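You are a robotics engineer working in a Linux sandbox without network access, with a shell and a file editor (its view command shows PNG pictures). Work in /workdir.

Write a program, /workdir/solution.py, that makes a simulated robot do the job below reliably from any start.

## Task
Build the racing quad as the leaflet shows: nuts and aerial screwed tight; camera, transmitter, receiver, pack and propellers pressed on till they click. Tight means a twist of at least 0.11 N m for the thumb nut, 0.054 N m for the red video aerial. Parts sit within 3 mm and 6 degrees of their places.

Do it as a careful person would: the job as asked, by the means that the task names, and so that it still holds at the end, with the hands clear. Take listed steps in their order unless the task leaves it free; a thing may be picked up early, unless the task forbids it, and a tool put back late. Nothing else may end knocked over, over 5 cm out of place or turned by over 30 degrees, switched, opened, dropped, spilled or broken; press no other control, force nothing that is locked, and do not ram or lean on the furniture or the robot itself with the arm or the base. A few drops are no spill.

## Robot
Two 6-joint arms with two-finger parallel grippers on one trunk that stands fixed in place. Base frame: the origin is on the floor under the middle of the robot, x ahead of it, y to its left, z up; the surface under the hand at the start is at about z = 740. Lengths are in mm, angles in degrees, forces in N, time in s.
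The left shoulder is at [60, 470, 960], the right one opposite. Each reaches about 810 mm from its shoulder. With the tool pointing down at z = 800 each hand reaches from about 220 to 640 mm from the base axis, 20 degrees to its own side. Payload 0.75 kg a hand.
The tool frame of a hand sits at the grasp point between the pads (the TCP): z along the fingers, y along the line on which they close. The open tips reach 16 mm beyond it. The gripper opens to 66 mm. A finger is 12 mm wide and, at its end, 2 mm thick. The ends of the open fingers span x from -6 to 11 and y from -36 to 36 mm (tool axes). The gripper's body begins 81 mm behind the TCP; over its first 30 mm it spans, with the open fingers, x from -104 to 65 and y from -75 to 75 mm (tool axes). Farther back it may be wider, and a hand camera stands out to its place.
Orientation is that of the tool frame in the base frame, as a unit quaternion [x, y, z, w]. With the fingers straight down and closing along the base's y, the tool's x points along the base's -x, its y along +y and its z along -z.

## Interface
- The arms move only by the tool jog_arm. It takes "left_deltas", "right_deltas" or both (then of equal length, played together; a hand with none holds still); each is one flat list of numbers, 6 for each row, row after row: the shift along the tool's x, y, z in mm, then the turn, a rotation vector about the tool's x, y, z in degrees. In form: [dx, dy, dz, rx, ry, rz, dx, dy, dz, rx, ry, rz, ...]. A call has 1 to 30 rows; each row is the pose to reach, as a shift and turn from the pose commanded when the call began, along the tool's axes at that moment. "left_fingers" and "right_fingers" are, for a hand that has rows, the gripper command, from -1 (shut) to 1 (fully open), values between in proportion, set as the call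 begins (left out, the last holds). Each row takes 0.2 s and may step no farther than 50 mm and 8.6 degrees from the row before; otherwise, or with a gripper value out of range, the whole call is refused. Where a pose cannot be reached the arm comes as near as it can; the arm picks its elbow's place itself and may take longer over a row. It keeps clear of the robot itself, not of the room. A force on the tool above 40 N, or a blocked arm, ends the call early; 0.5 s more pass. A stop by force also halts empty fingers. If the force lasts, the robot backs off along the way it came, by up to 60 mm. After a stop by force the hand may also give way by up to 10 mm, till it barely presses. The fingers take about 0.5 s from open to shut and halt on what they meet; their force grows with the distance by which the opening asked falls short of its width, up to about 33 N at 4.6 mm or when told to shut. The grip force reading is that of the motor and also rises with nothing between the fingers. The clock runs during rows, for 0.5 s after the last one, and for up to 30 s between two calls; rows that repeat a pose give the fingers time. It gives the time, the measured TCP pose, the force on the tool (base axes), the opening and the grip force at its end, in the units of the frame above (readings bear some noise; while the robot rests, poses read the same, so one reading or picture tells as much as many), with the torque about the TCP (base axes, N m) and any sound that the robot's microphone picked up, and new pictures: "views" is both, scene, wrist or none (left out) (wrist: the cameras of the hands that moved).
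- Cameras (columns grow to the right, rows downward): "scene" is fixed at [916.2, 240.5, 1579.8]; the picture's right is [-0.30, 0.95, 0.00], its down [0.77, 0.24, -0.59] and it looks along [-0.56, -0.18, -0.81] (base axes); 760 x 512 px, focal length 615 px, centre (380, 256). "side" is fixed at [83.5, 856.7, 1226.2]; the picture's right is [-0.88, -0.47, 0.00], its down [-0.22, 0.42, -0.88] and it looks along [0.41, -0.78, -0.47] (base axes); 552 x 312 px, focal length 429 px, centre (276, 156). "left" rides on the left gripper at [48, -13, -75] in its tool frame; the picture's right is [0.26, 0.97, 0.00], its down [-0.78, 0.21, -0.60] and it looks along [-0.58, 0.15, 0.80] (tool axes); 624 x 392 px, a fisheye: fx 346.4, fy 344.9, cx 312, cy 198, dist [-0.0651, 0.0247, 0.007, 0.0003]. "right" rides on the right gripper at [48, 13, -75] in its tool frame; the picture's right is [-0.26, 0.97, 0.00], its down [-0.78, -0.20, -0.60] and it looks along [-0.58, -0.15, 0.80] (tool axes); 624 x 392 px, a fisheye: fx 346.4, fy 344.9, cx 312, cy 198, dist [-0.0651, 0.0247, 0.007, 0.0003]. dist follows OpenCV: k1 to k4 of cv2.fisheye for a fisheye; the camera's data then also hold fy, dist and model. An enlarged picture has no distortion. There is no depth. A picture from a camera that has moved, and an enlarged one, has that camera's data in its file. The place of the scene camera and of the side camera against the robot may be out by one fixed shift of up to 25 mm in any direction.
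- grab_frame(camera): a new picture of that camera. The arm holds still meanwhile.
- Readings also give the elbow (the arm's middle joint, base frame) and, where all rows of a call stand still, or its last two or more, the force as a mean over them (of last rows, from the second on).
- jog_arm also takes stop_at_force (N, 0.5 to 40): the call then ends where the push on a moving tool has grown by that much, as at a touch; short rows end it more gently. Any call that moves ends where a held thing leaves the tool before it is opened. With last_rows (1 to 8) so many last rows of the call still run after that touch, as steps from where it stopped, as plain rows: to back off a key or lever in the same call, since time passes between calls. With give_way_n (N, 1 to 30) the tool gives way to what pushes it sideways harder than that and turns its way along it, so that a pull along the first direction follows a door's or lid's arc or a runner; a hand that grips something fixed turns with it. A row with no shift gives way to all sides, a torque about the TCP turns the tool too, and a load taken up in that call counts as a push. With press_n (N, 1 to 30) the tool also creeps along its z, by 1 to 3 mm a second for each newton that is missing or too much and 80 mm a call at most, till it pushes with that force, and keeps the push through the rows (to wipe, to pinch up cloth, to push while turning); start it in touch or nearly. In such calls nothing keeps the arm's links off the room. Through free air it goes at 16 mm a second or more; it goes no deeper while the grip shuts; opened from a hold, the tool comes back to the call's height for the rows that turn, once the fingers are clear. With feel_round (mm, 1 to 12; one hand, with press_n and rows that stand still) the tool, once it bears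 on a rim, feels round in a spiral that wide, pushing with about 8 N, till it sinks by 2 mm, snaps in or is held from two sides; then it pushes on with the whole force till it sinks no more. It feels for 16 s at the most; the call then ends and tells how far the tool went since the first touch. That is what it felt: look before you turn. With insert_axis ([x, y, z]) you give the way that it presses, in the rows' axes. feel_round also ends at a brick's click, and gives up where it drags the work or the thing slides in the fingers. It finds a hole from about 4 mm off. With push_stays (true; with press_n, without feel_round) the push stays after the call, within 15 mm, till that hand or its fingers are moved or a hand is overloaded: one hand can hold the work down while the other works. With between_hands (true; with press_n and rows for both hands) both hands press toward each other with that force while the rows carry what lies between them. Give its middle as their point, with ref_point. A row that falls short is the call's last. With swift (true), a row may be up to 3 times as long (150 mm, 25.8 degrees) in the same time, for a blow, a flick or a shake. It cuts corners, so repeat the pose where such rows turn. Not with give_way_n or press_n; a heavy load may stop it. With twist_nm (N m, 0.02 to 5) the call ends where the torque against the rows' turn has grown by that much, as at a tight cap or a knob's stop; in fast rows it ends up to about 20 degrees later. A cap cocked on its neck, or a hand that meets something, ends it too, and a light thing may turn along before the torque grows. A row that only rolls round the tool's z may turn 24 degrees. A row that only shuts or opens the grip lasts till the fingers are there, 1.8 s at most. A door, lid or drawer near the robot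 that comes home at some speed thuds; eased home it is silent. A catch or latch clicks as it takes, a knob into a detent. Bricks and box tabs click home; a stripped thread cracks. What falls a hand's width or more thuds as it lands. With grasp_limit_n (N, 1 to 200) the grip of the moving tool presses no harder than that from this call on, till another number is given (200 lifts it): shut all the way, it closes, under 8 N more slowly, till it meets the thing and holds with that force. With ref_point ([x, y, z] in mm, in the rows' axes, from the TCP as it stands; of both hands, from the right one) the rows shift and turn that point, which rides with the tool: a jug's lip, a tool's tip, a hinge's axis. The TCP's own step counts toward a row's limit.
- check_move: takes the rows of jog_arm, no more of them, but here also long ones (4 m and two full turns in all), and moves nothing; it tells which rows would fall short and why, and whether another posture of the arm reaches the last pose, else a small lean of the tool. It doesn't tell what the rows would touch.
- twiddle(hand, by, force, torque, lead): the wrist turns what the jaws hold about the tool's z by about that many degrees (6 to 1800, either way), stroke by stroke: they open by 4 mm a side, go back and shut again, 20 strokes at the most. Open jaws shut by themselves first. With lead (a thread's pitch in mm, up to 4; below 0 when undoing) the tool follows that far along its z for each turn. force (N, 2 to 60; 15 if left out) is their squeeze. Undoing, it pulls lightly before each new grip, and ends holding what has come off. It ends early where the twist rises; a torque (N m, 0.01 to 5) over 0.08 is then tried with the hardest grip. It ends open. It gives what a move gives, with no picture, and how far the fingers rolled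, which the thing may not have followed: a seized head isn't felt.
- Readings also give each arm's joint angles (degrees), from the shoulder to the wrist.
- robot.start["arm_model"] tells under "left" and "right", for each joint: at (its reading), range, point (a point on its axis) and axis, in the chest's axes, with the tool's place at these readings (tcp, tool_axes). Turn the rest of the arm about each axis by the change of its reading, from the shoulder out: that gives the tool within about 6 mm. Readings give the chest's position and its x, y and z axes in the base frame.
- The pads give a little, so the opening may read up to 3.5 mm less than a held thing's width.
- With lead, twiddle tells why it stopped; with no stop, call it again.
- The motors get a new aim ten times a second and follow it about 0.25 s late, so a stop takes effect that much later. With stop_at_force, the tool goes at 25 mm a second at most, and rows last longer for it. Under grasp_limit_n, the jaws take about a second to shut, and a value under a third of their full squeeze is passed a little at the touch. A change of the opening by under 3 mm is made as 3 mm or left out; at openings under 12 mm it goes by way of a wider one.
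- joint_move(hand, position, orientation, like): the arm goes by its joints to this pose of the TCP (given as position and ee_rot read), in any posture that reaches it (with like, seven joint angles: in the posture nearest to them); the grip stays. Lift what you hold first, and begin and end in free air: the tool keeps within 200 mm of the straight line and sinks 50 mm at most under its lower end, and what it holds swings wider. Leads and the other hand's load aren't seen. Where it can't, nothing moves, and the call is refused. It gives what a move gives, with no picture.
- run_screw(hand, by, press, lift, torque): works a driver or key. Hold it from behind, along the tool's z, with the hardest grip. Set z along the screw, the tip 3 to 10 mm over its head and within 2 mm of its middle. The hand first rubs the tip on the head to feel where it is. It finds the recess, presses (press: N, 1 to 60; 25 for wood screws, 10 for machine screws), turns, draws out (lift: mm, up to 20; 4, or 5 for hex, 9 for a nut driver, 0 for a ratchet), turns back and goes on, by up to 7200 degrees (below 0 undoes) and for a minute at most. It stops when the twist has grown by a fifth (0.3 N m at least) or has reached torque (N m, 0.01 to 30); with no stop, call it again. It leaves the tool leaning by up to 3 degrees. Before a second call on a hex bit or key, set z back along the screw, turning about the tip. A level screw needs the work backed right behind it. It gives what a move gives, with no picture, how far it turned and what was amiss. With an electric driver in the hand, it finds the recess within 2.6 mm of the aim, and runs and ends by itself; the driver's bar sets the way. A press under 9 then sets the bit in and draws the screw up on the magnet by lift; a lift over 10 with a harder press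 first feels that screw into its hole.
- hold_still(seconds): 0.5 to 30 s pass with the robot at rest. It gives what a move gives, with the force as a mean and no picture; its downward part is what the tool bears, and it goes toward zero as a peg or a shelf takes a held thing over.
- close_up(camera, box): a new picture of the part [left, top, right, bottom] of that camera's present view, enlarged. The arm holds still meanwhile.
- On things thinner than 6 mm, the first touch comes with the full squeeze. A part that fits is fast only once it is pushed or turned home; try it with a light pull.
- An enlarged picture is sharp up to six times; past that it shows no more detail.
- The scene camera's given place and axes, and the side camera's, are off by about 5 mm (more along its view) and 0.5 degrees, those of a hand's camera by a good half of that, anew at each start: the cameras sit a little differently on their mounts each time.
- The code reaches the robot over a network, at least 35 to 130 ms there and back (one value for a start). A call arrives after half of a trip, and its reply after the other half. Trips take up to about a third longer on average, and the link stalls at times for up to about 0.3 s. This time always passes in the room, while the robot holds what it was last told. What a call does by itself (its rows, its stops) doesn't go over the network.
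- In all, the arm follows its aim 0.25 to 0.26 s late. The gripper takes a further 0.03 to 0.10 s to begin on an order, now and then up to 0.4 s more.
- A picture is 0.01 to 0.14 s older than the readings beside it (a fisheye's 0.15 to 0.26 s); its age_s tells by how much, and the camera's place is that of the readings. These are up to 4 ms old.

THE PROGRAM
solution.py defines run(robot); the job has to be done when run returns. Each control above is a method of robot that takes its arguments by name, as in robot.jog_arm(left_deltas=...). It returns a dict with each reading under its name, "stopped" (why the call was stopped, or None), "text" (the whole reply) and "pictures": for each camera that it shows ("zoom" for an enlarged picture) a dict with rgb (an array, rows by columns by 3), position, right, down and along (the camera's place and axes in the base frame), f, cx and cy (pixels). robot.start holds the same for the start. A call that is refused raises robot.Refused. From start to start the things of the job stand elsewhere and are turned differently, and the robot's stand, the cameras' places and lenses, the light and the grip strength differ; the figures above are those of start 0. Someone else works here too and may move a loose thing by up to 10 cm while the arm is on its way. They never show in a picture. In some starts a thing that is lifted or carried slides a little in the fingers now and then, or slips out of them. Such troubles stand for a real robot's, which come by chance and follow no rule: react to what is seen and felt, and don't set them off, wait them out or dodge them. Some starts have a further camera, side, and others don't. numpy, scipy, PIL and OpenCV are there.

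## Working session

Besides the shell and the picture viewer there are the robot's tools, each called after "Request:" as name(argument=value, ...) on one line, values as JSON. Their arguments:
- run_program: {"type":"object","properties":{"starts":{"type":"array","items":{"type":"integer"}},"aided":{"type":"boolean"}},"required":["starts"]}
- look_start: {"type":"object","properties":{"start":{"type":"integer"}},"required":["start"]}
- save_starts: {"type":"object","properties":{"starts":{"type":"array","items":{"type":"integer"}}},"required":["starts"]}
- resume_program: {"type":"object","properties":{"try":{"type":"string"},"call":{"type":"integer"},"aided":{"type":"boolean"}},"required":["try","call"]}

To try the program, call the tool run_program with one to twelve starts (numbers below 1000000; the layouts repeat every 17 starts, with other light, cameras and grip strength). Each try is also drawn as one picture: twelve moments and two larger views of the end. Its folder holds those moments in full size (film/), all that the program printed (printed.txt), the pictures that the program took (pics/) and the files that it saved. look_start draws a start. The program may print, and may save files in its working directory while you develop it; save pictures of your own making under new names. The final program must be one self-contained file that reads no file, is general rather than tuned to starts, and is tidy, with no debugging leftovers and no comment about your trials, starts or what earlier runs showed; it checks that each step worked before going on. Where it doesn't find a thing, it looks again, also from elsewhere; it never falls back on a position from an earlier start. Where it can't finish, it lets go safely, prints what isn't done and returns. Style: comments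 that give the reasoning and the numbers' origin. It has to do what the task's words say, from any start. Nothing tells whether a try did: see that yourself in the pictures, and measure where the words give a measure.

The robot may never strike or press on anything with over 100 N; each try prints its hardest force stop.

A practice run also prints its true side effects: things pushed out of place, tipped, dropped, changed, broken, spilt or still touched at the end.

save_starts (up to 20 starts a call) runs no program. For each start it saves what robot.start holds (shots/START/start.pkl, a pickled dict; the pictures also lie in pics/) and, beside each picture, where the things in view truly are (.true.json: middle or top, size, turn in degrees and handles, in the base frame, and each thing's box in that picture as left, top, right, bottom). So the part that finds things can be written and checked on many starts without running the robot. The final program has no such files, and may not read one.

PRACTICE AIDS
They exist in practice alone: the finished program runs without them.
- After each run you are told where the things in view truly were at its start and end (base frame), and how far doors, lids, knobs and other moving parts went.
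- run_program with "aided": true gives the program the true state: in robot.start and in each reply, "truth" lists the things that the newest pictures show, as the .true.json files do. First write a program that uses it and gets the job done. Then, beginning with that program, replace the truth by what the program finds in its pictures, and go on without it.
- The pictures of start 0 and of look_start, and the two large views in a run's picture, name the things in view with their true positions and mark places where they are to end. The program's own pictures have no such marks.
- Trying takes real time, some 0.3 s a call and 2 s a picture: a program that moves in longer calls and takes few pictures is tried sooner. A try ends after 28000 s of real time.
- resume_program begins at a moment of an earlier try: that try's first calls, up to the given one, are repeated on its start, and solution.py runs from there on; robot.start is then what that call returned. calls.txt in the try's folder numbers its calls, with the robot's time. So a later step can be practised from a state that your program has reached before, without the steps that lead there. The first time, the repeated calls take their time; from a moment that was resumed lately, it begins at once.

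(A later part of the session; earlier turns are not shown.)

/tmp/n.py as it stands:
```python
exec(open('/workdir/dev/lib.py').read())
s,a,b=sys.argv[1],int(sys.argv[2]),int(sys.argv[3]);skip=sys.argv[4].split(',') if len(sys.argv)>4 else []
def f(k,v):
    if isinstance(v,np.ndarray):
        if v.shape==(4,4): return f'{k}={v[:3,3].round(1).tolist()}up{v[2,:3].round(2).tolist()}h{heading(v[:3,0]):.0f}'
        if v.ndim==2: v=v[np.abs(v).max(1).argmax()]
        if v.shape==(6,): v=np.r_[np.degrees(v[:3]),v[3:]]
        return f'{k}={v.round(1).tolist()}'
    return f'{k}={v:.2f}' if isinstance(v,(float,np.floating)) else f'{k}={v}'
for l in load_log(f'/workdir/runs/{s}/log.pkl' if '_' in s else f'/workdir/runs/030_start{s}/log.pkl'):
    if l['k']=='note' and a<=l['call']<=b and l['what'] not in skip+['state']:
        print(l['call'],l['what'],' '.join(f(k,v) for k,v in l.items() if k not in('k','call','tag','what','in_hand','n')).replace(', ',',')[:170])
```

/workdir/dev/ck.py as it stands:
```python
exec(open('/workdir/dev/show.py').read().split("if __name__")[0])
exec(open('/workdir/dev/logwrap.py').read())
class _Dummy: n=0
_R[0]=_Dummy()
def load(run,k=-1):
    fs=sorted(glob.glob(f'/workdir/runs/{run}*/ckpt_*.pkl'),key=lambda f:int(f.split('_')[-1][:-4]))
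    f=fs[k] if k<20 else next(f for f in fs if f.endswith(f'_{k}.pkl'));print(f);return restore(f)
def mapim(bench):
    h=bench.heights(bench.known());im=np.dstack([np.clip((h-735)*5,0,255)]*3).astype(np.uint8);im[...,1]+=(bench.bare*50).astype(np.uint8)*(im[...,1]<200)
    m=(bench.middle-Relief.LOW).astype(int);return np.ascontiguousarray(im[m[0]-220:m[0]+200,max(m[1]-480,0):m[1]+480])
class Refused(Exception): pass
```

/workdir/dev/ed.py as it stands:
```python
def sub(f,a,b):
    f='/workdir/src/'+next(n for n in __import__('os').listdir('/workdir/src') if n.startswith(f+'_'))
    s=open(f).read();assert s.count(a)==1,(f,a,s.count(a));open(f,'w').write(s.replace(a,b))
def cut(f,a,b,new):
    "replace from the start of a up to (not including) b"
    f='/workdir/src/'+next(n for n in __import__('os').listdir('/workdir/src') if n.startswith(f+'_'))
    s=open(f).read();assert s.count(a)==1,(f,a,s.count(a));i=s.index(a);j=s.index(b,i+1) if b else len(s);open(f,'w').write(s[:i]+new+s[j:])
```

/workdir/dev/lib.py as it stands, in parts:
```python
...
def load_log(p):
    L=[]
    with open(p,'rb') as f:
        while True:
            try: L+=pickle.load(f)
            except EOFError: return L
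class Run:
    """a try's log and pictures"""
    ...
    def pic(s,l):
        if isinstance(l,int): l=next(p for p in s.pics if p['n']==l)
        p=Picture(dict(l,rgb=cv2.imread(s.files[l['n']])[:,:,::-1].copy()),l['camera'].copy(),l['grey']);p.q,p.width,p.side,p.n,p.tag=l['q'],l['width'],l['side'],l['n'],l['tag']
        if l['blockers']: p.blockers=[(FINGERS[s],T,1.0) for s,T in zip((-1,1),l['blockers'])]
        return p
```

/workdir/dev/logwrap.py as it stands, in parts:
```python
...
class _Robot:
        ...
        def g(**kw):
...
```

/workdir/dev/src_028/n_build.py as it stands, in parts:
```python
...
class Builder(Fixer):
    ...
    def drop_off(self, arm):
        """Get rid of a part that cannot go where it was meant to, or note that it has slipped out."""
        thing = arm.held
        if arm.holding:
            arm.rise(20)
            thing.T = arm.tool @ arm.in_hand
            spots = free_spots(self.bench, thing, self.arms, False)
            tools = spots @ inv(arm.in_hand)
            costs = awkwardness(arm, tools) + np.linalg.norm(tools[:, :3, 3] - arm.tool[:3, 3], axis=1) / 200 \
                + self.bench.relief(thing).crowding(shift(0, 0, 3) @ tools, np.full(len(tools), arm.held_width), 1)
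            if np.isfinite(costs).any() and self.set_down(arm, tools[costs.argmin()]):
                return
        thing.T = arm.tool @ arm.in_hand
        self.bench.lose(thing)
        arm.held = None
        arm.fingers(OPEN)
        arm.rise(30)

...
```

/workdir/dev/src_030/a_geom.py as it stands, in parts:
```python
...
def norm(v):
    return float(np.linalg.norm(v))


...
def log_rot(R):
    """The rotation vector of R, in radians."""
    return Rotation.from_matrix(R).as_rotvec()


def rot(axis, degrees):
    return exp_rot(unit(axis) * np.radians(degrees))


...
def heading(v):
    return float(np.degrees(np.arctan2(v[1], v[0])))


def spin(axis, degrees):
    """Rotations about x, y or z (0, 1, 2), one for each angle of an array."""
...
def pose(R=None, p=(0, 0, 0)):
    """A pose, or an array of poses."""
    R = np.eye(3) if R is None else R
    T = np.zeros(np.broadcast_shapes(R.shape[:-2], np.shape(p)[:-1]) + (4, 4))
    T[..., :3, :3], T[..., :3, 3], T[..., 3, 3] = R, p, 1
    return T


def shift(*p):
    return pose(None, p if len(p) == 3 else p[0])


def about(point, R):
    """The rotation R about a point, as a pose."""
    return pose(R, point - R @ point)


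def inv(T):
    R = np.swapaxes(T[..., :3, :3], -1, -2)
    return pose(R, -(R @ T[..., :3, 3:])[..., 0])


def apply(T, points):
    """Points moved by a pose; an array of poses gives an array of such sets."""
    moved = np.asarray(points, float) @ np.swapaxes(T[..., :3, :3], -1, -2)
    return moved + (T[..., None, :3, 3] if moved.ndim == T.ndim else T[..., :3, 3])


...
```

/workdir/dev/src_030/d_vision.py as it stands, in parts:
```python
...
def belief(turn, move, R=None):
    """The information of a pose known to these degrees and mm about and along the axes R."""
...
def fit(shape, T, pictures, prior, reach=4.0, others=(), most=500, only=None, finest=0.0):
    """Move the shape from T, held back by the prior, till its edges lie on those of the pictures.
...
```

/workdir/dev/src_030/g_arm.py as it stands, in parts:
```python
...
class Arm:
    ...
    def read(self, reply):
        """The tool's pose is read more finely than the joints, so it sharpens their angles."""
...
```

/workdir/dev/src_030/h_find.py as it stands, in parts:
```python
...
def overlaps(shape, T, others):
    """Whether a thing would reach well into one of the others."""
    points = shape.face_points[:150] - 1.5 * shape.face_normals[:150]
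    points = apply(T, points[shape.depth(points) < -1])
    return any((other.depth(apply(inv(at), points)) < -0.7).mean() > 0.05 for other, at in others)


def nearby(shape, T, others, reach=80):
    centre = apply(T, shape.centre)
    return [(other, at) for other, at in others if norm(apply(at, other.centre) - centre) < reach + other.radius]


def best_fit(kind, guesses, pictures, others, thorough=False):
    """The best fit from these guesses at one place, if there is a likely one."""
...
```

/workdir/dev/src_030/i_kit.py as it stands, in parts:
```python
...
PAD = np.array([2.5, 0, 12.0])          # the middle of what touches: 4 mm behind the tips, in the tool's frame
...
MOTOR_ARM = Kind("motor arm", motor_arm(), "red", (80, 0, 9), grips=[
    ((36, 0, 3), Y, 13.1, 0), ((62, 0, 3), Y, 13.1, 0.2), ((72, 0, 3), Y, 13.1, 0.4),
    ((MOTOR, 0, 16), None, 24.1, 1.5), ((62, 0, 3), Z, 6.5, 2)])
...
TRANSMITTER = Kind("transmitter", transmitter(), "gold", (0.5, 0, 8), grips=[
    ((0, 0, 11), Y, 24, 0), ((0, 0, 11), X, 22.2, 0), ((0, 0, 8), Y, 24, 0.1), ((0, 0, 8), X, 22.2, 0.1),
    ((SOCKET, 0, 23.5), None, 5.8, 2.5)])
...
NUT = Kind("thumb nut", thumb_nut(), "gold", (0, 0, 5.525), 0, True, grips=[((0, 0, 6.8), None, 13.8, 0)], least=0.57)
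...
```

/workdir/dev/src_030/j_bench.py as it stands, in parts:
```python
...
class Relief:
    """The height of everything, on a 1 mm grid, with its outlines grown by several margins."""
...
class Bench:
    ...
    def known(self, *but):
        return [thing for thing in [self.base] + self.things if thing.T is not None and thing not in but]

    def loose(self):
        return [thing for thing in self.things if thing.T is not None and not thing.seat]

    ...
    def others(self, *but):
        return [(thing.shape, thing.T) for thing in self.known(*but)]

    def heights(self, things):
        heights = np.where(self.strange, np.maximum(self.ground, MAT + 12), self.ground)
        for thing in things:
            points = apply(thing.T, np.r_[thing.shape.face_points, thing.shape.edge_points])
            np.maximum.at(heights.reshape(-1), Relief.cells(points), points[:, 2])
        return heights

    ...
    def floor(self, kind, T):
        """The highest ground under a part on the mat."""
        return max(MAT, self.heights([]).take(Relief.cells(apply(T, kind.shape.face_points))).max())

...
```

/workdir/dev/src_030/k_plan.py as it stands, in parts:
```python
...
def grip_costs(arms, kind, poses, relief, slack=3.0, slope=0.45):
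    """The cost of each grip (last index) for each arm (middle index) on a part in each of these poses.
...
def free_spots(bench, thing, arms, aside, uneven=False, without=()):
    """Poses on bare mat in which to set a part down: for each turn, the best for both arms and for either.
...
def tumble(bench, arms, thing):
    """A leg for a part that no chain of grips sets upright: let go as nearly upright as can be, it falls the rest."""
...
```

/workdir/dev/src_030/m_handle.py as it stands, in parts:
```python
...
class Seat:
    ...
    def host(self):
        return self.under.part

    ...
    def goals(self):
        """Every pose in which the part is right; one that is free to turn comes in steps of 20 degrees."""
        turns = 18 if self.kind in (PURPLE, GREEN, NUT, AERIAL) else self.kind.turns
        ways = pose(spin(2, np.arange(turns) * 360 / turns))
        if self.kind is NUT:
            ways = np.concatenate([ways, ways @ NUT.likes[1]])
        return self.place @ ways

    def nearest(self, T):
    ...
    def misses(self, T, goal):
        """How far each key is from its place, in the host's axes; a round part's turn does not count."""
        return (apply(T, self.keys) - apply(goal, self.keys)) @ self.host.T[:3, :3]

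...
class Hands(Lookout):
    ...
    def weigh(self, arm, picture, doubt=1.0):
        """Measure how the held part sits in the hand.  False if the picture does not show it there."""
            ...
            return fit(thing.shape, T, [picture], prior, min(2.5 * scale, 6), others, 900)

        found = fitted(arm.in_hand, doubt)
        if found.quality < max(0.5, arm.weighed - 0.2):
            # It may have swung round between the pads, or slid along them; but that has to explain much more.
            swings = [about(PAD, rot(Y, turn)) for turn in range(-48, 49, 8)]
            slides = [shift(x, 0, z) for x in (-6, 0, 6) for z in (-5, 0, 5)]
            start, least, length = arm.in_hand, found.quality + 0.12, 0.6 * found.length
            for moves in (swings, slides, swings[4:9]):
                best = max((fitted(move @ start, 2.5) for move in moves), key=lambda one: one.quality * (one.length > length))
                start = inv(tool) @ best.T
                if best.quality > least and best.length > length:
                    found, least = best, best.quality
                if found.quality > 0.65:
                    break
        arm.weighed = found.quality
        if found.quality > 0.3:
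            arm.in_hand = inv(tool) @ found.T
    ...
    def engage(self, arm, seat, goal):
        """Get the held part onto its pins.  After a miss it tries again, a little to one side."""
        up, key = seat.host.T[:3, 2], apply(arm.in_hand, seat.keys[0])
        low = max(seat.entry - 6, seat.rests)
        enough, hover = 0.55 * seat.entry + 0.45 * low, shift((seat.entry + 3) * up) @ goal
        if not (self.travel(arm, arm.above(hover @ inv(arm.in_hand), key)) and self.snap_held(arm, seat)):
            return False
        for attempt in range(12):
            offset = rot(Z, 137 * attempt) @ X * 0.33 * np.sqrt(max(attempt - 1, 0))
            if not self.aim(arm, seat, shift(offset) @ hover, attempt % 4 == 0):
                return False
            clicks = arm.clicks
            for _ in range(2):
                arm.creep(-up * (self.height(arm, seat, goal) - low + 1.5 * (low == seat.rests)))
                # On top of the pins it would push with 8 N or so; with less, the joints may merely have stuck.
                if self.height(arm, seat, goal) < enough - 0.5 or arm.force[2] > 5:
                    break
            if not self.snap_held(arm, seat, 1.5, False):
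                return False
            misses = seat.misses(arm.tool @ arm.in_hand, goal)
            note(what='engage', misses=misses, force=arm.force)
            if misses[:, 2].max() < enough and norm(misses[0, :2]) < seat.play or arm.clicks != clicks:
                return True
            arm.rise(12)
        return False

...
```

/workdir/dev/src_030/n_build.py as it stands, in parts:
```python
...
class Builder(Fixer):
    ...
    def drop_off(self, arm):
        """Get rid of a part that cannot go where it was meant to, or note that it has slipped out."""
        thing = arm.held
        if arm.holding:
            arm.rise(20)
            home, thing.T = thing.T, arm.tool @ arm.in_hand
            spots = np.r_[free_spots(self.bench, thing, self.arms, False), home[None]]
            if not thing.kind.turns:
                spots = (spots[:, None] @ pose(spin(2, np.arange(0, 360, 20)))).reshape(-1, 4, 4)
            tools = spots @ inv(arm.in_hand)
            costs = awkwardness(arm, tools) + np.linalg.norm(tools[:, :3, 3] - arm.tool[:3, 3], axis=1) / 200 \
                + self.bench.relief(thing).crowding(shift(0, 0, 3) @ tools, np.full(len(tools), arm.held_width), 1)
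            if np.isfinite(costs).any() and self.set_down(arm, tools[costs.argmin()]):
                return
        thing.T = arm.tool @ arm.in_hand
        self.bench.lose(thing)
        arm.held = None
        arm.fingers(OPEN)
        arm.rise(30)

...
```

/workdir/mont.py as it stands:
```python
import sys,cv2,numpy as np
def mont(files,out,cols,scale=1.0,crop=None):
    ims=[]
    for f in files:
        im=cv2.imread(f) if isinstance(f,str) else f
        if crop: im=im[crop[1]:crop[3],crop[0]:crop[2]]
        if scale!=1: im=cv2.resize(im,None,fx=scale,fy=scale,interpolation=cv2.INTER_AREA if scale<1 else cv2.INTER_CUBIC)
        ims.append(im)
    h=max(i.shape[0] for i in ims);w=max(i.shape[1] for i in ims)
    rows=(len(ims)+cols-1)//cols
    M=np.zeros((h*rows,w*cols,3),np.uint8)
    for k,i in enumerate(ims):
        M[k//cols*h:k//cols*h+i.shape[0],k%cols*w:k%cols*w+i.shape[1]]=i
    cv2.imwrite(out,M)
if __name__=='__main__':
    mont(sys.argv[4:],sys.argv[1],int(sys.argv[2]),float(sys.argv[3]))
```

View /workdir/runs/030_start56/film.png

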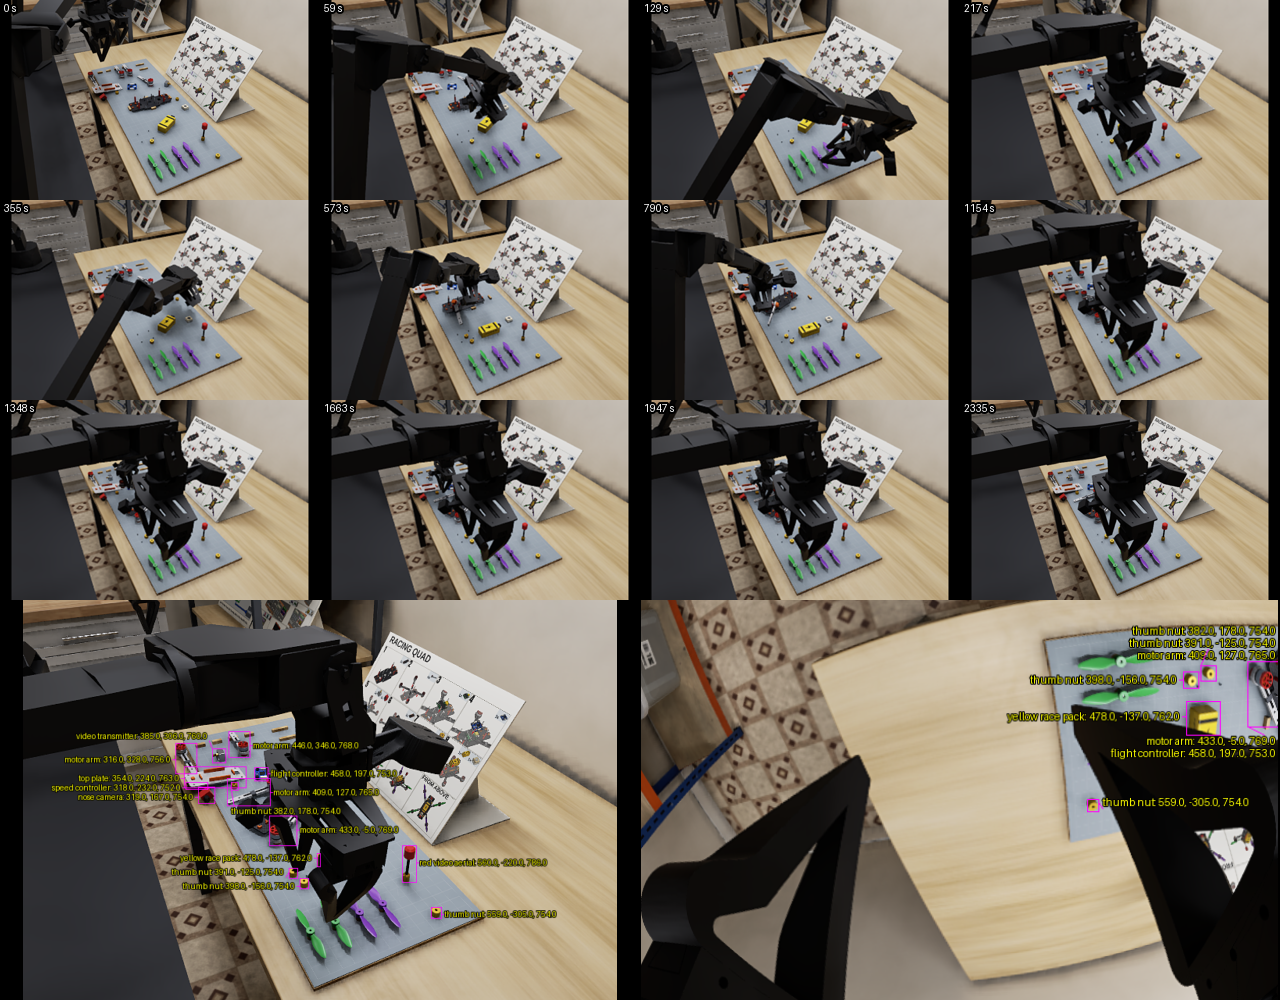

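View /workdir/runs/030_start67/film.png

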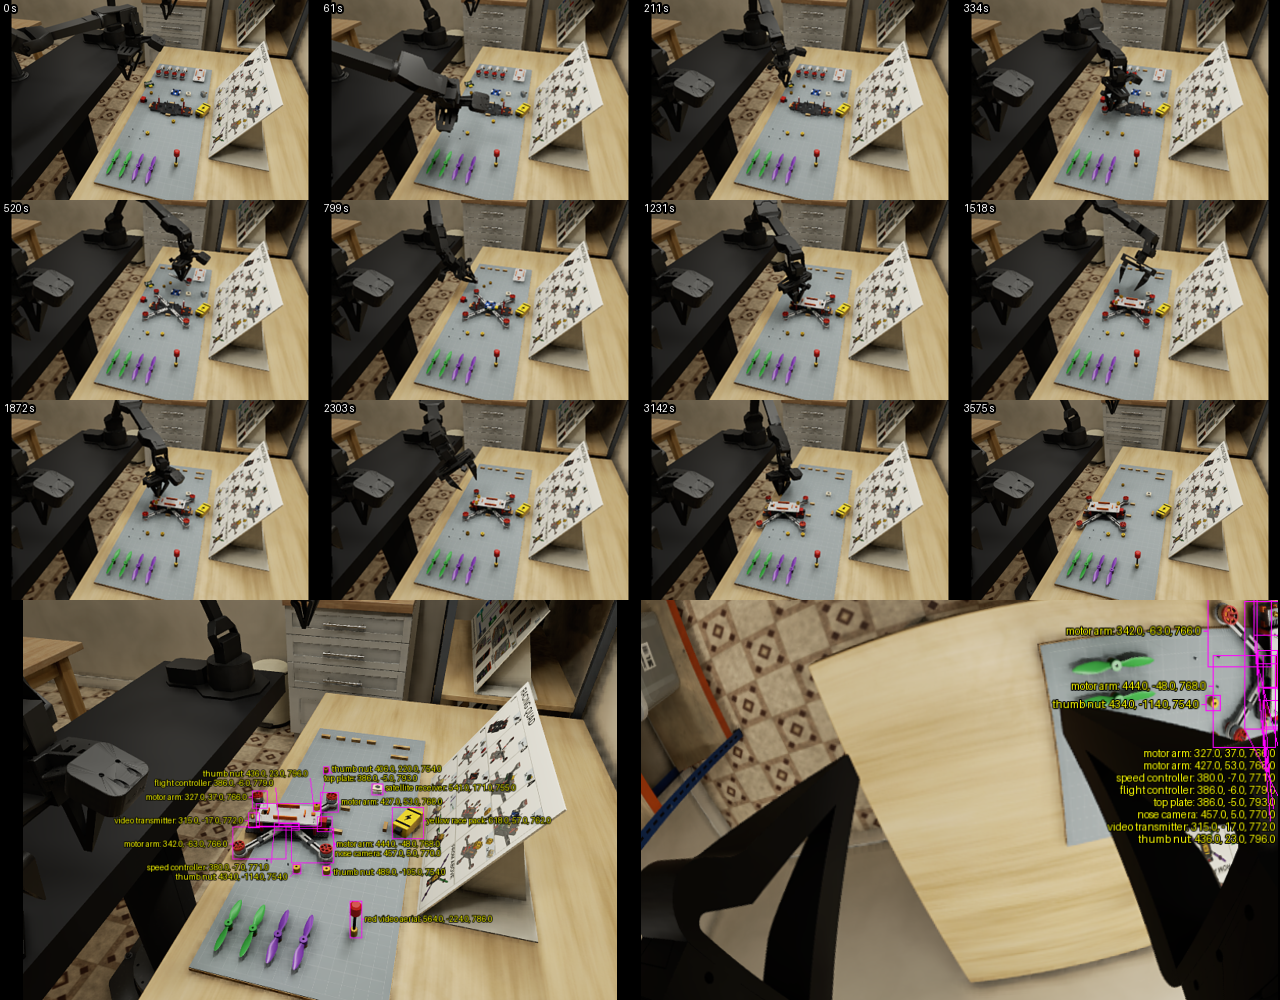

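```bash
cd /workdir && cat > /tmp/t.py <<'E'
exec(open('/workdir/dev/lib.py').read())
s,a,b=sys.argv[1],int(sys.argv[2]),int(sys.argv[3])
for l in load_log(f'/workdir/runs/030_start{s}/log.pkl'):
    if l['k']=='note' and a<=l['call']<=b and l['what']=='turn': print(f"{l['call']} L{l['left']:.0f} t{l['twist']:.2f} w{l['width']:.1f} F",*l['force'].round().astype(int),'o',*l['off'].round(1),'S'*bool(l['slipped']),end=' | ')
print()
E
python3 /tmp/t.py 67 540 607; python3 /tmp/t.py 67 773 850;python3 /tmp/t.py 67 975 1035; python3 /tmp/n.py 67 607 628; cat > /tmp/u.py <<'E'
exec(open('/workdir/dev/lib.py').read())
s,a,b=sys.argv[1],int(sys.argv[2]),int(sys.argv[3])
for l in load_log(f'/workdir/runs/030_start{s}/log.pkl'):
    if l['k']=='send' and a<=l['n']<=b: print(l['n'],l['side'][0],l['by'],apply(l['tool'],PAD).round(1),'F',l['force'].round(),'w',l['width'])
    if l['k']=='pic' and a<=l['n']<=b: print(l['n'],'pic',l.get('host') and (l['host'][0][:3,3].round(1),round(heading(l['host'][0][:3,0]),1),round(l['host'][1],2),round(l['host'][2],2)))
E
python3 /tmp/u.py 56 128 172; python3 /tmp/n.py 56 128 172; python3 /tmp/u.py 61 343 373
```

```text
540 L1835 t-0.02 w12.6 F -3 3 9 o -0.3 -0.0 -2.1  | 545 L1520 t0.03 w12.6 F 2 -3 11 o 0.2 -0.1 -5.1 S | 550 L1205 t-0.02 w12.6 F -1 0 10 o -0.3 -0.2 -4.1 S | 555 L890 t0.02 w12.2 F -3 4 8 o -1.1 0.1 -3.8  | 560 L575 t-0.01 w12.2 F 1 0 8 o 0.1 -0.3 -1.2  | 567 L260 t0.05 w12.2 F -2 1 11 o -0.6 -0.0 -4.7  | 572 L80 t0.06 w12.2 F 2 -3 9 o 0.2 -1.6 -3.8  | 580 L65 t-0.01 w12.6 F -1 2 8 o 0.5 0.1 -1.2  | 581 L50 t0.05 w12.6 F 0 0 11 o 0.3 0.0 -1.1  | 582 L35 t-0.01 w12.6 F -2 1 10 o 0.2 -0.1 -1.1  | 583 L20 t0.04 w12.6 F 0 0 9 o 0.1 -0.5 -1.1  | 584 L5 t0.04 w12.6 F 0 1 10 o 0.3 -0.5 -1.1  | 585 L-10 t0.18 w12.6 F 1 -2 10 o 0.2 -0.6 -1.2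  | 590 L-25 t0.01 w13.0 F -2 2 7 o -0.2 0.5 -1.2 S | 599 L-40 t0.05 w13.0 F -2 1 8 o -0.3 0.3 -0.3 S | 604 L-55 t0.11 w13.0 F 3 -2 9 o 0.7 -0.0 -1.0 S | 
778 L1835 t0.03 w12.2 F 2 -3 4 o 1.3 1.9 -7.6  | 783 L1520 t0.03 w12.2 F 3 -2 3 o 1.2 2.3 -6.1  | 788 L1205 t0.07 w12.2 F 1 -2 6 o 1.5 2.1 -6.0  | 793 L890 t0.03 w12.2 F 3 -3 11 o 2.5 1.8 -5.6  | 798 L575 t0.02 w12.2 F 1 0 7 o 2.1 1.9 -5.1  | 803 L260 t0.02 w12.2 F 2 -1 10 o 2.4 2.0 -4.4  | 808 L80 t0.03 w12.2 F -1 2 8 o 0.8 3.2 -4.3  | 816 L65 t-0.01 w12.6 F -2 3 8 o 0.4 0.7 -0.9  | 817 L50 t0.05 w12.6 F -4 3 9 o 0.6 0.6 -0.8  | 818 L35 t0.05 w12.6 F -2 2 9 o 1.0 1.4 -0.7  | 819 L20 t0.02 w12.6 F -3 4 9 o 1.1 1.3 -0.6  | 820 L5 t0.05 w12.6 F -4 3 10 o 1.1 1.1 -0.7  | 821 L-10 t0.05 w12.6 F 1 0 13 o 1.3 0.8 -0.7  | 826 L-25 t0.06 w12.6 F -5 4 9 o -0.0 0.4 -1.3  | 827 L-40 t0.07 w12.6 F -2 2 13 o 0.3 0.7 -1.2  | 828 L-55 t0.04 w12.6 F -4 5 10 o 0.6 1.3 -1.1  | 829 L-70 t0.04 w12.6 F -4 5 9 o 0.9 1.7 -1.0  | 830 L-85 t0.04 w12.6 F -3 2 10 o 1.6 1.7 -1.2  | 831 L-100 t0.06 w12.6 F 1 -2 12 o 2.0 1.8 -1.2  | 836 L-115 t0.06 w12.6 F -2 1 9 o 0.9 0.7 -0.7  | 837 L-130 t0.02 w12.6 F -3 2 11 o 1.1 0.7 -0.5  | 838 L-145 t0.02 w12.6 F -4 5 10 o 1.3 1.1 -0.5  | 839 L-160 t0.03 w12.6 F -2 3 10 o 1.5 1.4 -0.4  | 840 L-175 t0.04 w12.6 F -2 2 10 o 1.7 1.2 -0.3  | 841 L-190 t0.04 w12.6 F -1 1 8 o 1.9 1.1 -0.4  | 846 L-205 t0.07 w12.6 F -1 1 9 o 0.4 0.3 -0.8  | 847 L-220 t0.03 w12.6 F -3 2 9 o 0.7 0.9 -0.7  | 848 L-235 t0.01 w12.6 F -2 2 8 o 1.2 1.5 -0.7  | 849 L-250 t0.05 w12.6 F -2 3 10 o 1.5 1.4 -0.5  | 850 L-265 t0.04 w12.6 F -3 1 10 o 1.8 1.3 -0.5  | 
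975 L-240 t-0.00 w12.2 F -2 3 9 o 1.3 0.7 -0.7  | 976 L-255 t0.05 w12.2 F -2 2 8 o 1.7 0.8 -0.8  | 977 L-270 t0.07 w12.2 F -1 0 10 o 1.6 0.8 -0.7  | 984 L-285 t0.06 w12.2 F -1 1 9 o 0.9 0.7 0.1  | 985 L-300 t0.01 w12.2 F -1 0 10 o 1.2 0.7 0.2  | 986 L-315 t-0.01 w12.2 F 0 0 9 o 1.0 0.2 0.1  | 987 L-330 t0.05 w12.2 F -1 0 12 o 1.7 0.4 0.1  | 988 L-345 t0.04 w12.2 F 0 1 11 o 1.9 0.3 0.2  | 989 L-360 t0.04 w12.2 F 2 -1 12 o 2.0 0.9 0.0  | 994 L-375 t0.03 w12.2 F -3 3 8 o -0.3 0.8 -1.8  | 995 L-390 t0.02 w12.2 F -4 4 8 o 0.1 1.1 -1.7  | 996 L-405 t0.07 w12.2 F -2 2 10 o 0.7 1.4 -1.7  | 997 L-420 t0.04 w12.2 F -1 1 10 o 1.2 1.4 -1.7  | 998 L-435 t0.02 w12.2 F -2 4 9 o 1.8 1.5 -1.6  | 999 L-450 t0.07 w12.2 F 0 -1 13 o 2.2 1.3 -1.7  | 1023 L-465 t0.01 w11.9 F -2 2 7 o 1.5 1.1 -1.2  | 1024 L-480 t0.02 w11.9 F 0 2 8 o 3.6 -1.2 -0.6  | 1025 L-495 t0.04 w11.9 F -2 2 7 o 4.1 -3.0 0.2  | 1026 L-510 t0.02 w11.9 F -4 4 8 o 4.1 -4.3 0.5  | 1027 L-525 t0.04 w11.9 F -3 3 9 o 4.6 -4.6 0.3  | 1028 L-540 t0.07 w11.9 F -1 -2 14 o 3.6 -5.4 0.5  | 
611 sight q=0.79 off=[-0.3,-0.3,0.4,-0.8,-1.0,-0.2]
615 leg kind=thumb nut seat=True side=left cost=0.18 direct=True
617 hover q=0.83 off=[-0.0,0.0,0.0,-0.0,0.0,-0.0]
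619 grip width=12.20 expected=13.80 high=-0.58
621 weigh q=0.72 T=[413.8,200.5,782.5]up[-0.0,0.0,1.0]h1 kind=thumb nut
624 weigh q=0.74 T=[422.7,61.4,830.6]up[-0.03,0.02,1.0]h-162 kind=thumb nut
626 weigh q=0.67 T=[424.7,59.9,801.8]up[-0.0,0.01,1.0]h-159 kind=thumb nut
626 aim misses=[0.1,0.1,0.1] tries=0
628 weigh q=0.70 T=[425.7,58.7,797.2]up[-0.0,0.03,1.0]h-159 kind=thumb nut
628 engage misses=[1.1,-1.0,7.4] force=[-0.4,-0.2,9.7]
128 r settle [ 570.4 -122.3  756. ] F [-1. -1.  4.] w 21.4
129 r fingers [ 570.1 -122.3  755. ] F [-2. -1.  5.] w 32.3
130 r follow [ 568.7 -124.7  791.1] F [ 1.  1. -1.] w 32.5
131 r follow [576.8 -13.5 809.5] F [-1. -1.  1.] w 65.9
132 pic None
133 r follow [600.4 -27.5 802.6] F [-3. -2.  1.] w 65.9
134 pic None
136 r follow [ 298.3 -429.3 1027.9] F [3. 1. 0.] w 65.9
138 l follow [591.8  11.7 787.1] F [-3.  2.  1.] w 23.8
139 pic (array([595. ,  13.4, 748.9]), -0.7, np.float64(0.84), np.float64(0.49))
140 l settle [594.1  14.4 756.8] F [-2.  2.  3.] w 23.8
141 l fingers [594.9  15.1 756.9] F [-2.  2.  3.] w 12.6
142 l follow [594.4  15.3 790.1] F [ 4. -3. -2.] w 12.6
143 pic None
146 l follow [ 389.1 -130.8  785.2] F [-0.  1.  1.] w 12.6
147 pic None
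148 l settle [ 389.3 -133.8  758.5] F [-1. -1.  1.] w 12.6
149 l fingers [ 389.4 -133.8  757.6] F [-0.  0.  1.] w 23.7
150 l follow [ 388.8 -132.1  795.8] F [ 2. -4. -2.] w 23.7
151 l follow [504.9 300.2 858.4] F [ 2. -2. -1.] w 65.8
152 pic None
153 l follow [522.5 370.9 854. ] F [-3.  1. -0.] w 65.8
154 pic None
155 l follow [487.3 325.2 785.8] F [0. 0. 1.] w 22.7
156 pic (array([488.3, 387.7, 758.1]), -90.1, np.float64(0.72), np.float64(0.74))
157 l settle [487.4 325.4 760.7] F [ 0. -0.  1.] w 22.7
158 l fingers [487.4 325.3 760.5] F [1. 0. 3.] w 11.8
159 l follow [486.4 325.3 795.4] F [ 0. -0. -2.] w 11.8
160 pic None
161 l follow [417.  -16.6 822. ] F [-4.  5. -0.] w 11.7
162 pic (array([479.6,  40.1, 757.5]), -0.0, np.float64(0.66), np.float64(0.68))
163 l follow [419.7 -18.2 847.1] F [ 3. -3. -1.] w 11.7
165 l follow [450.2  -5.7 819. ] F [ 8.  3. 19.] w 11.0
166 pic None
167 l fingers [408.1 -19.8 789.4] F [ 1. -0.  4.] w 65.8
168 l follow [407.7 -19.1 817.9] F [-0. -0. -2.] w 65.9
169 l follow [439.1  26.9 822.1] F [-3.  3.  0.] w 65.9
170 pic None
171 l follow [471.6  64.6 816.6] F [-2.  1.  1.] w 65.9
172 pic None
134 leg kind=thumb nut seat=False side=left cost=6.43 direct=True
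139 hover q=0.49 off=[-0.0,-0.0,0.0,0.0,0.2,-0.1]
141 grip width=12.60 expected=13.80 high=-0.59
143 weigh q=0.69 T=[595.2,13.9,782.2]up[-0.01,0.01,1.0]h-1 kind=thumb nut
147 weigh q=0.62 T=[390.4,-132.4,777.3]up[0.04,0.05,1.0]h-1 kind=thumb nut
154 leg kind=motor arm seat=True side=left cost=3.78 direct=True
156 hover q=0.74 off=[-0.0,0.1,-0.1,0.0,0.0,0.2]
158 grip width=11.80 expected=13.10 high=-0.48
160 weigh q=0.62 T=[486.8,387.5,791.9]up[0.01,-0.01,1.0]h-90 kind=motor arm
162 weigh q=0.17 T=[462.7,25.6,820.7]up[-0.02,-0.0,1.0]h-137 kind=motor arm
166 weigh q=0.22 T=[394.2,19.8,805.6]up[0.18,0.04,0.98]h-22 kind=motor arm
172 sight q=0.28 off=[-0.4,-0.3,-0.2,0.7,-0.1,-0.6]
343 l fingers [363.4 137.4 772.8] F [ 0. -1.  3.] w 4.2
344 l follow [364.  139.4 805.8] F [-0. -0. -2.] w 4.2
345 pic None
347 l follow [557.3 100.4 824. ] F [ 1. -0.  1.] w 4.0
348 pic (array([480.8,  99.9, 758.1]), 0.0, np.float64(0.61), np.float64(0.69))
349 l settle [557.3 100.3 793.5] F [-0. -0.  0.] w 4.0
350 l follow [556.9  99.5 825. ] F [ 6. -4. -1.] w 4.0
351 l settle [556.7  99.8 791.2] F [ 1. -2.  0.] w 4.0
352 pic (array([480.8,  99.9, 758.4]), -0.0, np.float64(0.61), np.float64(0.66))
353 l follow [556.7 101.6 825.9] F [ 6. -5. -1.] w 4.2
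354 l settle [557.8 102.  796.9] F [-1.  0.  1.] w 4.2
355 l follow [556.  102.2 826.6] F [ 0. -0. -3.] w 4.2
356 l settle [557.4 101.4 795.9] F [-2.  1.  1.] w 4.2
357 pic (array([480.9,  99.8, 758.2]), -0.0, np.float64(0.57), np.float64(0.64))
358 l creep [557.2 101.3 789.4] F [-1.  1.  2.] w 4.2
359 pic (array([480.8,  99.7, 758.1]), 0.1, np.float64(0.58), np.float64(0.67))
360 l press [557.9 100.1 788.5] F [-1.  0.  9.] w 4.2
361 l press [557.8 100.4 788.4] F [ 1. -2. 14.] w 4.4
362 l press [558.2 100.7 788.8] F [ 2. -1. 19.] w 4.2
363 l press [558.2 100.8 788.6] F [ 1. -1. 23.] w 4.2
364 l press [558.6 101.3 787.9] F [ 3. -1. 29.] w 4.4
365 l press [558.7 101.5 787.8] F [ 2. -1. 32.] w 4.4
366 l press [558.6 101.1 787.8] F [ 0. -1.  9.] w 4.4
367 pic (array([480.5,  99.6, 758. ]), 0.3, np.float64(0.54), np.float64(0.61))
368 l fingers [558.2 101.1 788.5] F [-1.  0.  2.] w 15.4
369 l follow [557.2 100.8 827.2] F [ 1. -0. -2.] w 15.4
370 l follow [572.1 123.  833.8] F [ 3. -1. -1.] w 66.0
371 pic (array([480.6, 100.2, 757.9]), -0.2, np.float64(0.64), np.float64(0.69))
372 l follow [530.2  89.3 835. ] F [ 3. -3. -1.] w 66.0
373 pic (array([480.6, 100.1, 758.3]), 0.0, np.float64(0.71), np.float64(0.77))
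```

```bash
cd /workdir && cat > /tmp/g.py <<'E'
exec(open('/workdir/dev/lib.py').read())
fl=[];E=[]
for d in sorted(glob.glob('/workdir/runs/0[23][08]_start*')):
    L=load_log(d+'/log.pkl');N=[l for l in L if l['k']=='note']
    for l in L:
        if l['k']=='call':
            for x in l['r'].get('truth',[]):
                if x['name'].startswith('thumb') and x['tilt']>150 and x['centre'][2]>790: fl.append((d[-11:],int(x['centre'][2])))
    print(d[-11:],'VTX',' '.join(f"{n['expected']:.0f}" if n['what']=='grip' else f"c{n['cost']:.0f}{n['side'][0]}" for n in N if n['tag']=='transmitter' and n['what'] in('grip','leg')),'| nut',' '.join(f"{n['misses'][0,2]:.1f}/{n['force'][2]:.0f}/{norm(n['misses'][0,:2]):.1f}" for n in N if n['tag']=='thumb nut' and n['what']=='engage')[:150],'| lowq',[(n['call'],n['kind'][:4],round(float(n['q']),2)) for n in N if n['what']=='weigh' and n['q']<.3][:5])
print(sorted(set(fl)))
E
python3 /tmp/g.py; python3 dev/show.py 030_start56 p 160 162 166
```

```text
/020_start0 VTX 24 24 6 | nut  | lowq []
/020_start1 VTX  | nut  | lowq []
020_start10 VTX  | nut  | lowq []
020_start13 VTX 24 24 6 | nut  | lowq []
020_start15 VTX  | nut 4.4/6/0.6 4.0/1/0.4 4.8/1/0.2 | lowq []
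/020_start2 VTX  | nut 3.6/2/0.4 4.1/2/1.6 4.6/1/0.4 | lowq []
/020_start3 VTX  | nut  | lowq []
/020_start5 VTX  | nut 3.1/1/0.9 3.5/4/0.4 3.7/2/0.7 | lowq []
/020_start6 VTX 24 22 | nut  | lowq []
/020_start7 VTX  | nut 3.1/6/0.7 | lowq []
/020_start9 VTX 24 24 6 | nut  | lowq []
028_start34 VTX c14l 24 c7l 6 | nut 6.8/6/0.4 3.5/5/0.7 3.8/2/0.4 4.0/4/0.5 | lowq []
028_start35 VTX c16r 24 c8r 6 | nut 2.7/4/0.4 3.4/4/0.5 2.4/4/0.8 4.4/9/0.5 | lowq []
028_start37 VTX c15l 24 c8r 6 | nut 3.7/0/0.2 3.4/2/1.0 5.7/1/0.9 | lowq []
028_start38 VTX c15l 24 c8l 6 | nut 3.0/4/0.7 4.1/1/0.3 8.1/8/1.8 4.9/1/0.7 2.5/2/0.8 | lowq []
028_start40 VTX c10r 24 c3r 22 | nut 2.7/6/0.7 2.9/6/0.4 3.3/3/0.8 3.5/3/0.8 | lowq []
028_start41 VTX c13r 24 c5r 22 | nut 3.1/6/1.0 2.9/6/0.8 3.4/1/0.6 4.3/4/0.6 | lowq []
028_start42 VTX c19l 24 c8l 6 | nut 3.3/5/0.4 7.9/6/1.9 7.2/6/1.0 7.9/8/3.3 7.2/5/1.3 3.1/1/0.9 4.7/1/0.7 2.9/3/0.7 | lowq []
028_start43 VTX c23l 24 c20r 24 c13r 6 | nut  | lowq []
028_start45 VTX c15r 24 c8r 6 | nut 5.7/8/0.4 3.5/1/0.8 4.4/2/2.7 8.0/6/1.1 4.2/2/0.3 | lowq []
028_start48 VTX c15l 24 c10l 24 c3r 22 | nut 2.6/4/1.3 3.3/2/0.9 4.2/1/0.6 4.9/1/0.6 | lowq []
028_start49 VTX c21l 24 c13r 6 | nut 6.6/5/0.4 4.2/1/0.6 6.0/3/1.8 3.8/2/2.2 1.8/4/2.4 4.8/1/2.1 5.8/4/1.8 5.7/5/3.5 5.4/5/2.6 5.5/3/2.5 5.8/3/2.1 4.1/4/0.6 | lowq [(1961, 'rece', 0.2), (1976, 'rece', 0.19)]
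030_start53 VTX c21l 6 c8l 6 | nut 2.4/9/1.4 5.9/1/0.5 7.5/7/1.0 8.4/6/1.3 8.5/9/1.3 8.7/8/2.6 3.9/2/0.6 3.2/6/0.7 | lowq []
030_start55 VTX  | nut  | lowq []
030_start56 VTX  | nut  | lowq [(162, 'moto', 0.17), (166, 'moto', 0.22)]
030_start60 VTX c23l 24 c20l 24 c13r 6 | nut 2.9/11/1.0 4.6/2/0.3 4.2/5/0.3 3.6/1/0.4 | lowq []
030_start61 VTX c15r 24 c8l 6 c11l 6 c0l 41 c0l 41 | nut  | lowq []
030_start63 VTX c16r 22 c8r 6 | nut 3.3/2/0.2 3.7/2/0.5 3.8/4/0.6 5.2/1/0.7 | lowq [(1451, 'aeri', 0.28)]
030_start64 VTX c19l 24 c15l 24 c8r 6 c9r 6 c13r 6 | nut 7.7/9/0.9 3.3/3/1.1 3.1/2/1.1 4.8/1/0.7 3.7/-0/0.2 | lowq []
030_start67 VTX c19l 24 c15l 24 c8l 6 | nut 4.4/0/0.9 7.4/10/1.5 7.3/9/1.7 7.2/8/2.0 7.0/10/1.1 6.9/10/2.2 3.0/1/0.8 -0.6/19/6.0 -0.5/18/6.2 -0.4/21/6.4 -0.3/22/6.5 -20.0/-2/128.2 -20.0/-2/128.9 | lowq [(1474, 'thum', 0.0)]
030_start71 VTX c15l 24 c8r 6 | nut 4.0/1/0.7 2.9/3/1.2 3.5/4/0.8 2.5/4/0.3 | lowq []
030_start74 VTX c10r 24 c3r 22 | nut 4.3/0/0.5 4.4/1/1.0 4.2/1/0.3 3.4/2/0.9 | lowq []
[]
```

View /workdir/pics/m.png

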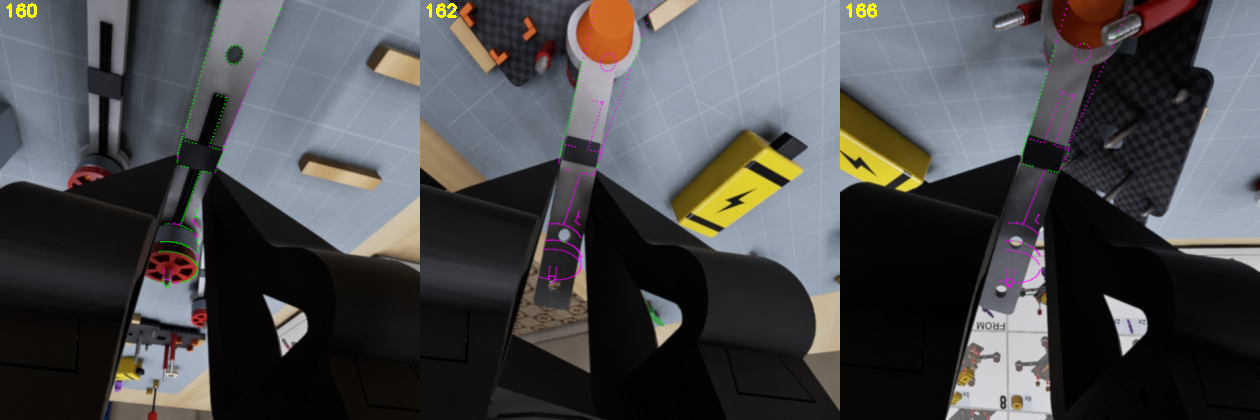

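```bash
cd /workdir && python3 - <<'E'
exec(open('/workdir/dev/ed.py').read())
sub('m','''            for moves in (swings, slides, swings[4:9]):
''','''            rounds = [about(PAD, rot(Y, turn)) for turn in range(0, 360, 10)]
            for moves in (swings, slides, rounds, swings[4:9]):
                if moves is rounds:
                    if found.quality > 0.45:
                        continue
                    start = arm.in_hand
''')
sub('m','''        for attempt in range(12):
            offset = rot(Z, 137 * attempt) @ X * 0.33 * np.sqrt(max(attempt - 1, 0))
''','''        drift = np.zeros(3)
        for attempt in range(12):
            offset = rot(Z, 137 * attempt) @ X * 0.33 * np.sqrt(max(attempt - 1, 0)) - drift
''')
sub('m','''            if misses[:, 2].max() < enough and norm(misses[0, :2]) < seat.play or arm.clicks != clicks:
                return True
''','''            # A nut that is pushed hard onto the rim of its stud gets nearly as low as one that has gone on.
            limit = enough - 0.8 * (seat.kind is NUT and arm.force[2] > 5)
            if misses[:, 2].max() < limit and norm(misses[0, :2]) < seat.play or arm.clicks != clicks:
                return True
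            # The hand tends to stray the same way each time it sinks, so a part with one hole is aimed against that.
            if len(misses) == 1:
                drift[:2] = np.clip(0.4 * drift[:2] + 0.5 * (seat.host.T[:3, :3] @ misses[0] - offset)[:2], -1.2, 1.2)
''')
sub('m','''        ways = pose(spin(2, np.arange(turns) * 360 / turns))
        if self.kind is NUT:
            ways = np.concatenate([ways, ways @ NUT.likes[1]])
        return self.place @ ways
''','''        return self.place @ pose(spin(2, np.arange(turns) * 360 / turns))
''')
sub('n','''            spots = np.r_[free_spots(self.bench, thing, self.arms, False), home[None]]
''','''            spots = free_spots(self.bench, thing, self.arms, False)
            if apply(home, thing.shape.vertices)[:, 2].min() < self.bench.floor(thing.kind, home) + 3:
                spots = np.r_[spots, home[None]]
''')
E
sed -n 15,45p dev/lib.py | cut -c1-220; cat > /tmp/f.py <<'E'
exec(open('/workdir/dev/ck.py').read())
b,seats=load('030_start56',150);R=Run('030_start56');arm=b.arms[0]
th=next(t for t in b.bench.things if t.kind is MOTOR_ARM and abs(t.T[0,3]-488)<8)
ih=next(n for n in R.notes if n['what']=='weigh' and n['call']==160)['in_hand']
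for n in (162,166):
    p=R.pic(n);arm.held=th;arm.in_hand=ih;arm.weighed=.62;t=time.time();print(b.weigh(arm,p),arm.weighed,np.degrees(log_rot((arm.in_hand@inv(ih))[:3,:3])),time.time()-t)
b,seats=load('030_start61',310);R=Run('030_start61');seat=seats[6];th=next(t for t in b.bench.things if t.kind is TRANSMITTER);th.T=None
for ns in ((434,436,438),(413,415)):
  ps=[R.pic(l['n']) for l in R.pics if ns[0]-1<=l['n']<=ns[-1]];oth=b.bench.others();print([p.n if hasattr(p,'n') else 0 for p in ps])
  for dz in (0,4,8):
    f=fit(th.shape,shift(0,0,dz)@seat.place,ps,belief(8,3),4,nearby(th.shape,seat.place,oth),300);g=best_fit(TRANSMITTER,[shift(0,0,dz)@seat.place],ps,oth,True)
    print(dz,round(f.quality,2),f.T[:3,3],f.T[2,:3],overlaps(th.shape,f.T,oth),g and g.quality)
E
cat > /tmp/k.py <<'E'
exec(open('/workdir/dev/ck.py').read())
for s,k,i in (('55',462,5),('53',1469,16)):
    b,seats=load('030_start'+s,k);B=b.bench;seat=seats[i]
    for th in B.loose():
        if th.kind is seat.kind and th.T[2,2]<.95:
            print(th.kind.name,th.T[:3,3],th.T[2,:3],heading(th.T[:3,0]),B.middle);h=B.heights(B.known(th))
            for d in (0,2,4,7):
                r=Relief(h-d);print(d,[(sl,slope,grip_costs(b.arms,th.kind,th.T[None],r,sl,slope).min((0,2)).round(1).tolist()) for sl in (3,1) for slope in (.45,.65)])
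            sp=free_spots(B,th,b.arms,False);print('spots',len(sp),(sp[:,2,2]>.99).sum(),tumble(B,b.arms,th))
E
(python3 /tmp/k.py > /tmp/k.txt 2>&1 &); python3 /tmp/f.py; sleep 2; cat /tmp/k.txt
```

```text
        allp.append(l['pixels'])
    if crop and allp:
        P=np.concatenate(allp);c=(P.min(0)+P.max(0))/2;h=min(311,(P.max(0)-P.min(0)).max()/2+15);c=np.clip(c,h,623-h)
        im=im[int(c[1]-h):int(c[1]+h),int(c[0]-h):int(c[0]+h)]
    if size: im=cv2.resize(im,(size,size),interpolation=cv2.INTER_AREA if im.shape[0]>size else cv2.INTER_CUBIC)
    return im
def err(A,B): return np.r_[np.degrees(log_rot(A[:3,:3]@B[:3,:3].T)),A[:3,3]-B[:3,3]]
def load_log(p):
    L=[]
    with open(p,'rb') as f:
        while True:
            try: L+=pickle.load(f)
            except EOFError: return L
class Run:
    """a try's log and pictures"""
    def __init__(s,name):
        s.dir=sorted(glob.glob(f'/workdir/runs/{name}*'),key=len)[0];s.L=load_log(s.dir+'/log.pkl');s.pics=[l for l in s.L if l['k']=='pic'];s.notes=[l for l in s.L if l['k']=='note']
        ns=[l['n'] for l in s.L if l['k']=='call' and l['name']=='close_up'];s.files=dict(zip(ns,sorted(glob.glob(s.dir+'/pics/*_zoom.png'),key=lambda f:int(f.split('/')[-1].split('_')[0]))[-len(ns):]));s.sends=[l for l 
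    def pic(s,l):
        if isinstance(l,int): l=next(p for p in s.pics if p['n']==l)
        p=Picture(dict(l,rgb=cv2.imread(s.files[l['n']])[:,:,::-1].copy()),l['camera'].copy(),l['grey']);p.q,p.width,p.side,p.n,p.tag=l['q'],l['width'],l['side'],l['n'],l['tag']
        if l['blockers']: p.blockers=[(FINGERS[s],T,1.0) for s,T in zip((-1,1),l['blockers'])]
        return p
/workdir/runs/030_start56/ckpt_150.pkl
True 0.3172253319704991 [  1.92 -69.9    2.98] 1.8155367374420166
False 0.2159937260184689 [0. 0. 0.] 1.9732606410980225
/workdir/runs/030_start61/ckpt_310.pkl
[434, 436, 438]
0 0.2 [550.47 103.19 762.31] [-0.18  0.11  0.98] False None
4 0.23 [550.18 103.35 763.71] [-0.17  0.16  0.97] False None
8 0.19 [550.49 101.85 764.3 ] [-0.14  0.08  0.99] False None
[413, 415]
0 0.29 [549.97 102.83 761.98] [-0.15  0.11  0.98] False None
4 0.37 [549.22 101.23 765.21] [-0.33  0.06  0.94] False 0.6929081636006972
8 0.37 [549.36 100.54 766.34] [-0.27  0.05  0.96] False None
/workdir/runs/030_start55/ckpt_462.pkl
flight controller [472.45  50.29 758.5 ] [-0.   -0.49  0.87] 35.806665286662785 [440.02  -0.08]
0 [(3, 0.45, [inf, inf]), (3, 0.65, [inf, inf]), (1, 0.45, [inf, inf]), (1, 0.65, [6.0, inf])]
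2 [(3, 0.45, [inf, inf]), (3, 0.65, [2.7, inf]), (1, 0.45, [inf, inf]), (1, 0.65, [2.5, inf])]
4 [(3, 0.45, [2.6, inf]), (3, 0.65, [1.9, inf]), (1, 0.45, [2.5, inf]), (1, 0.65, [1.9, inf])]
7 [(3, 0.45, [1.7, inf]), (3, 0.65, [1.7, inf]), (1, 0.45, [1.7, inf]), (1, 0.65, [1.7, inf])]
spots 126 126 None
/workdir/runs/030_start53/ckpt_1469.pkl
```

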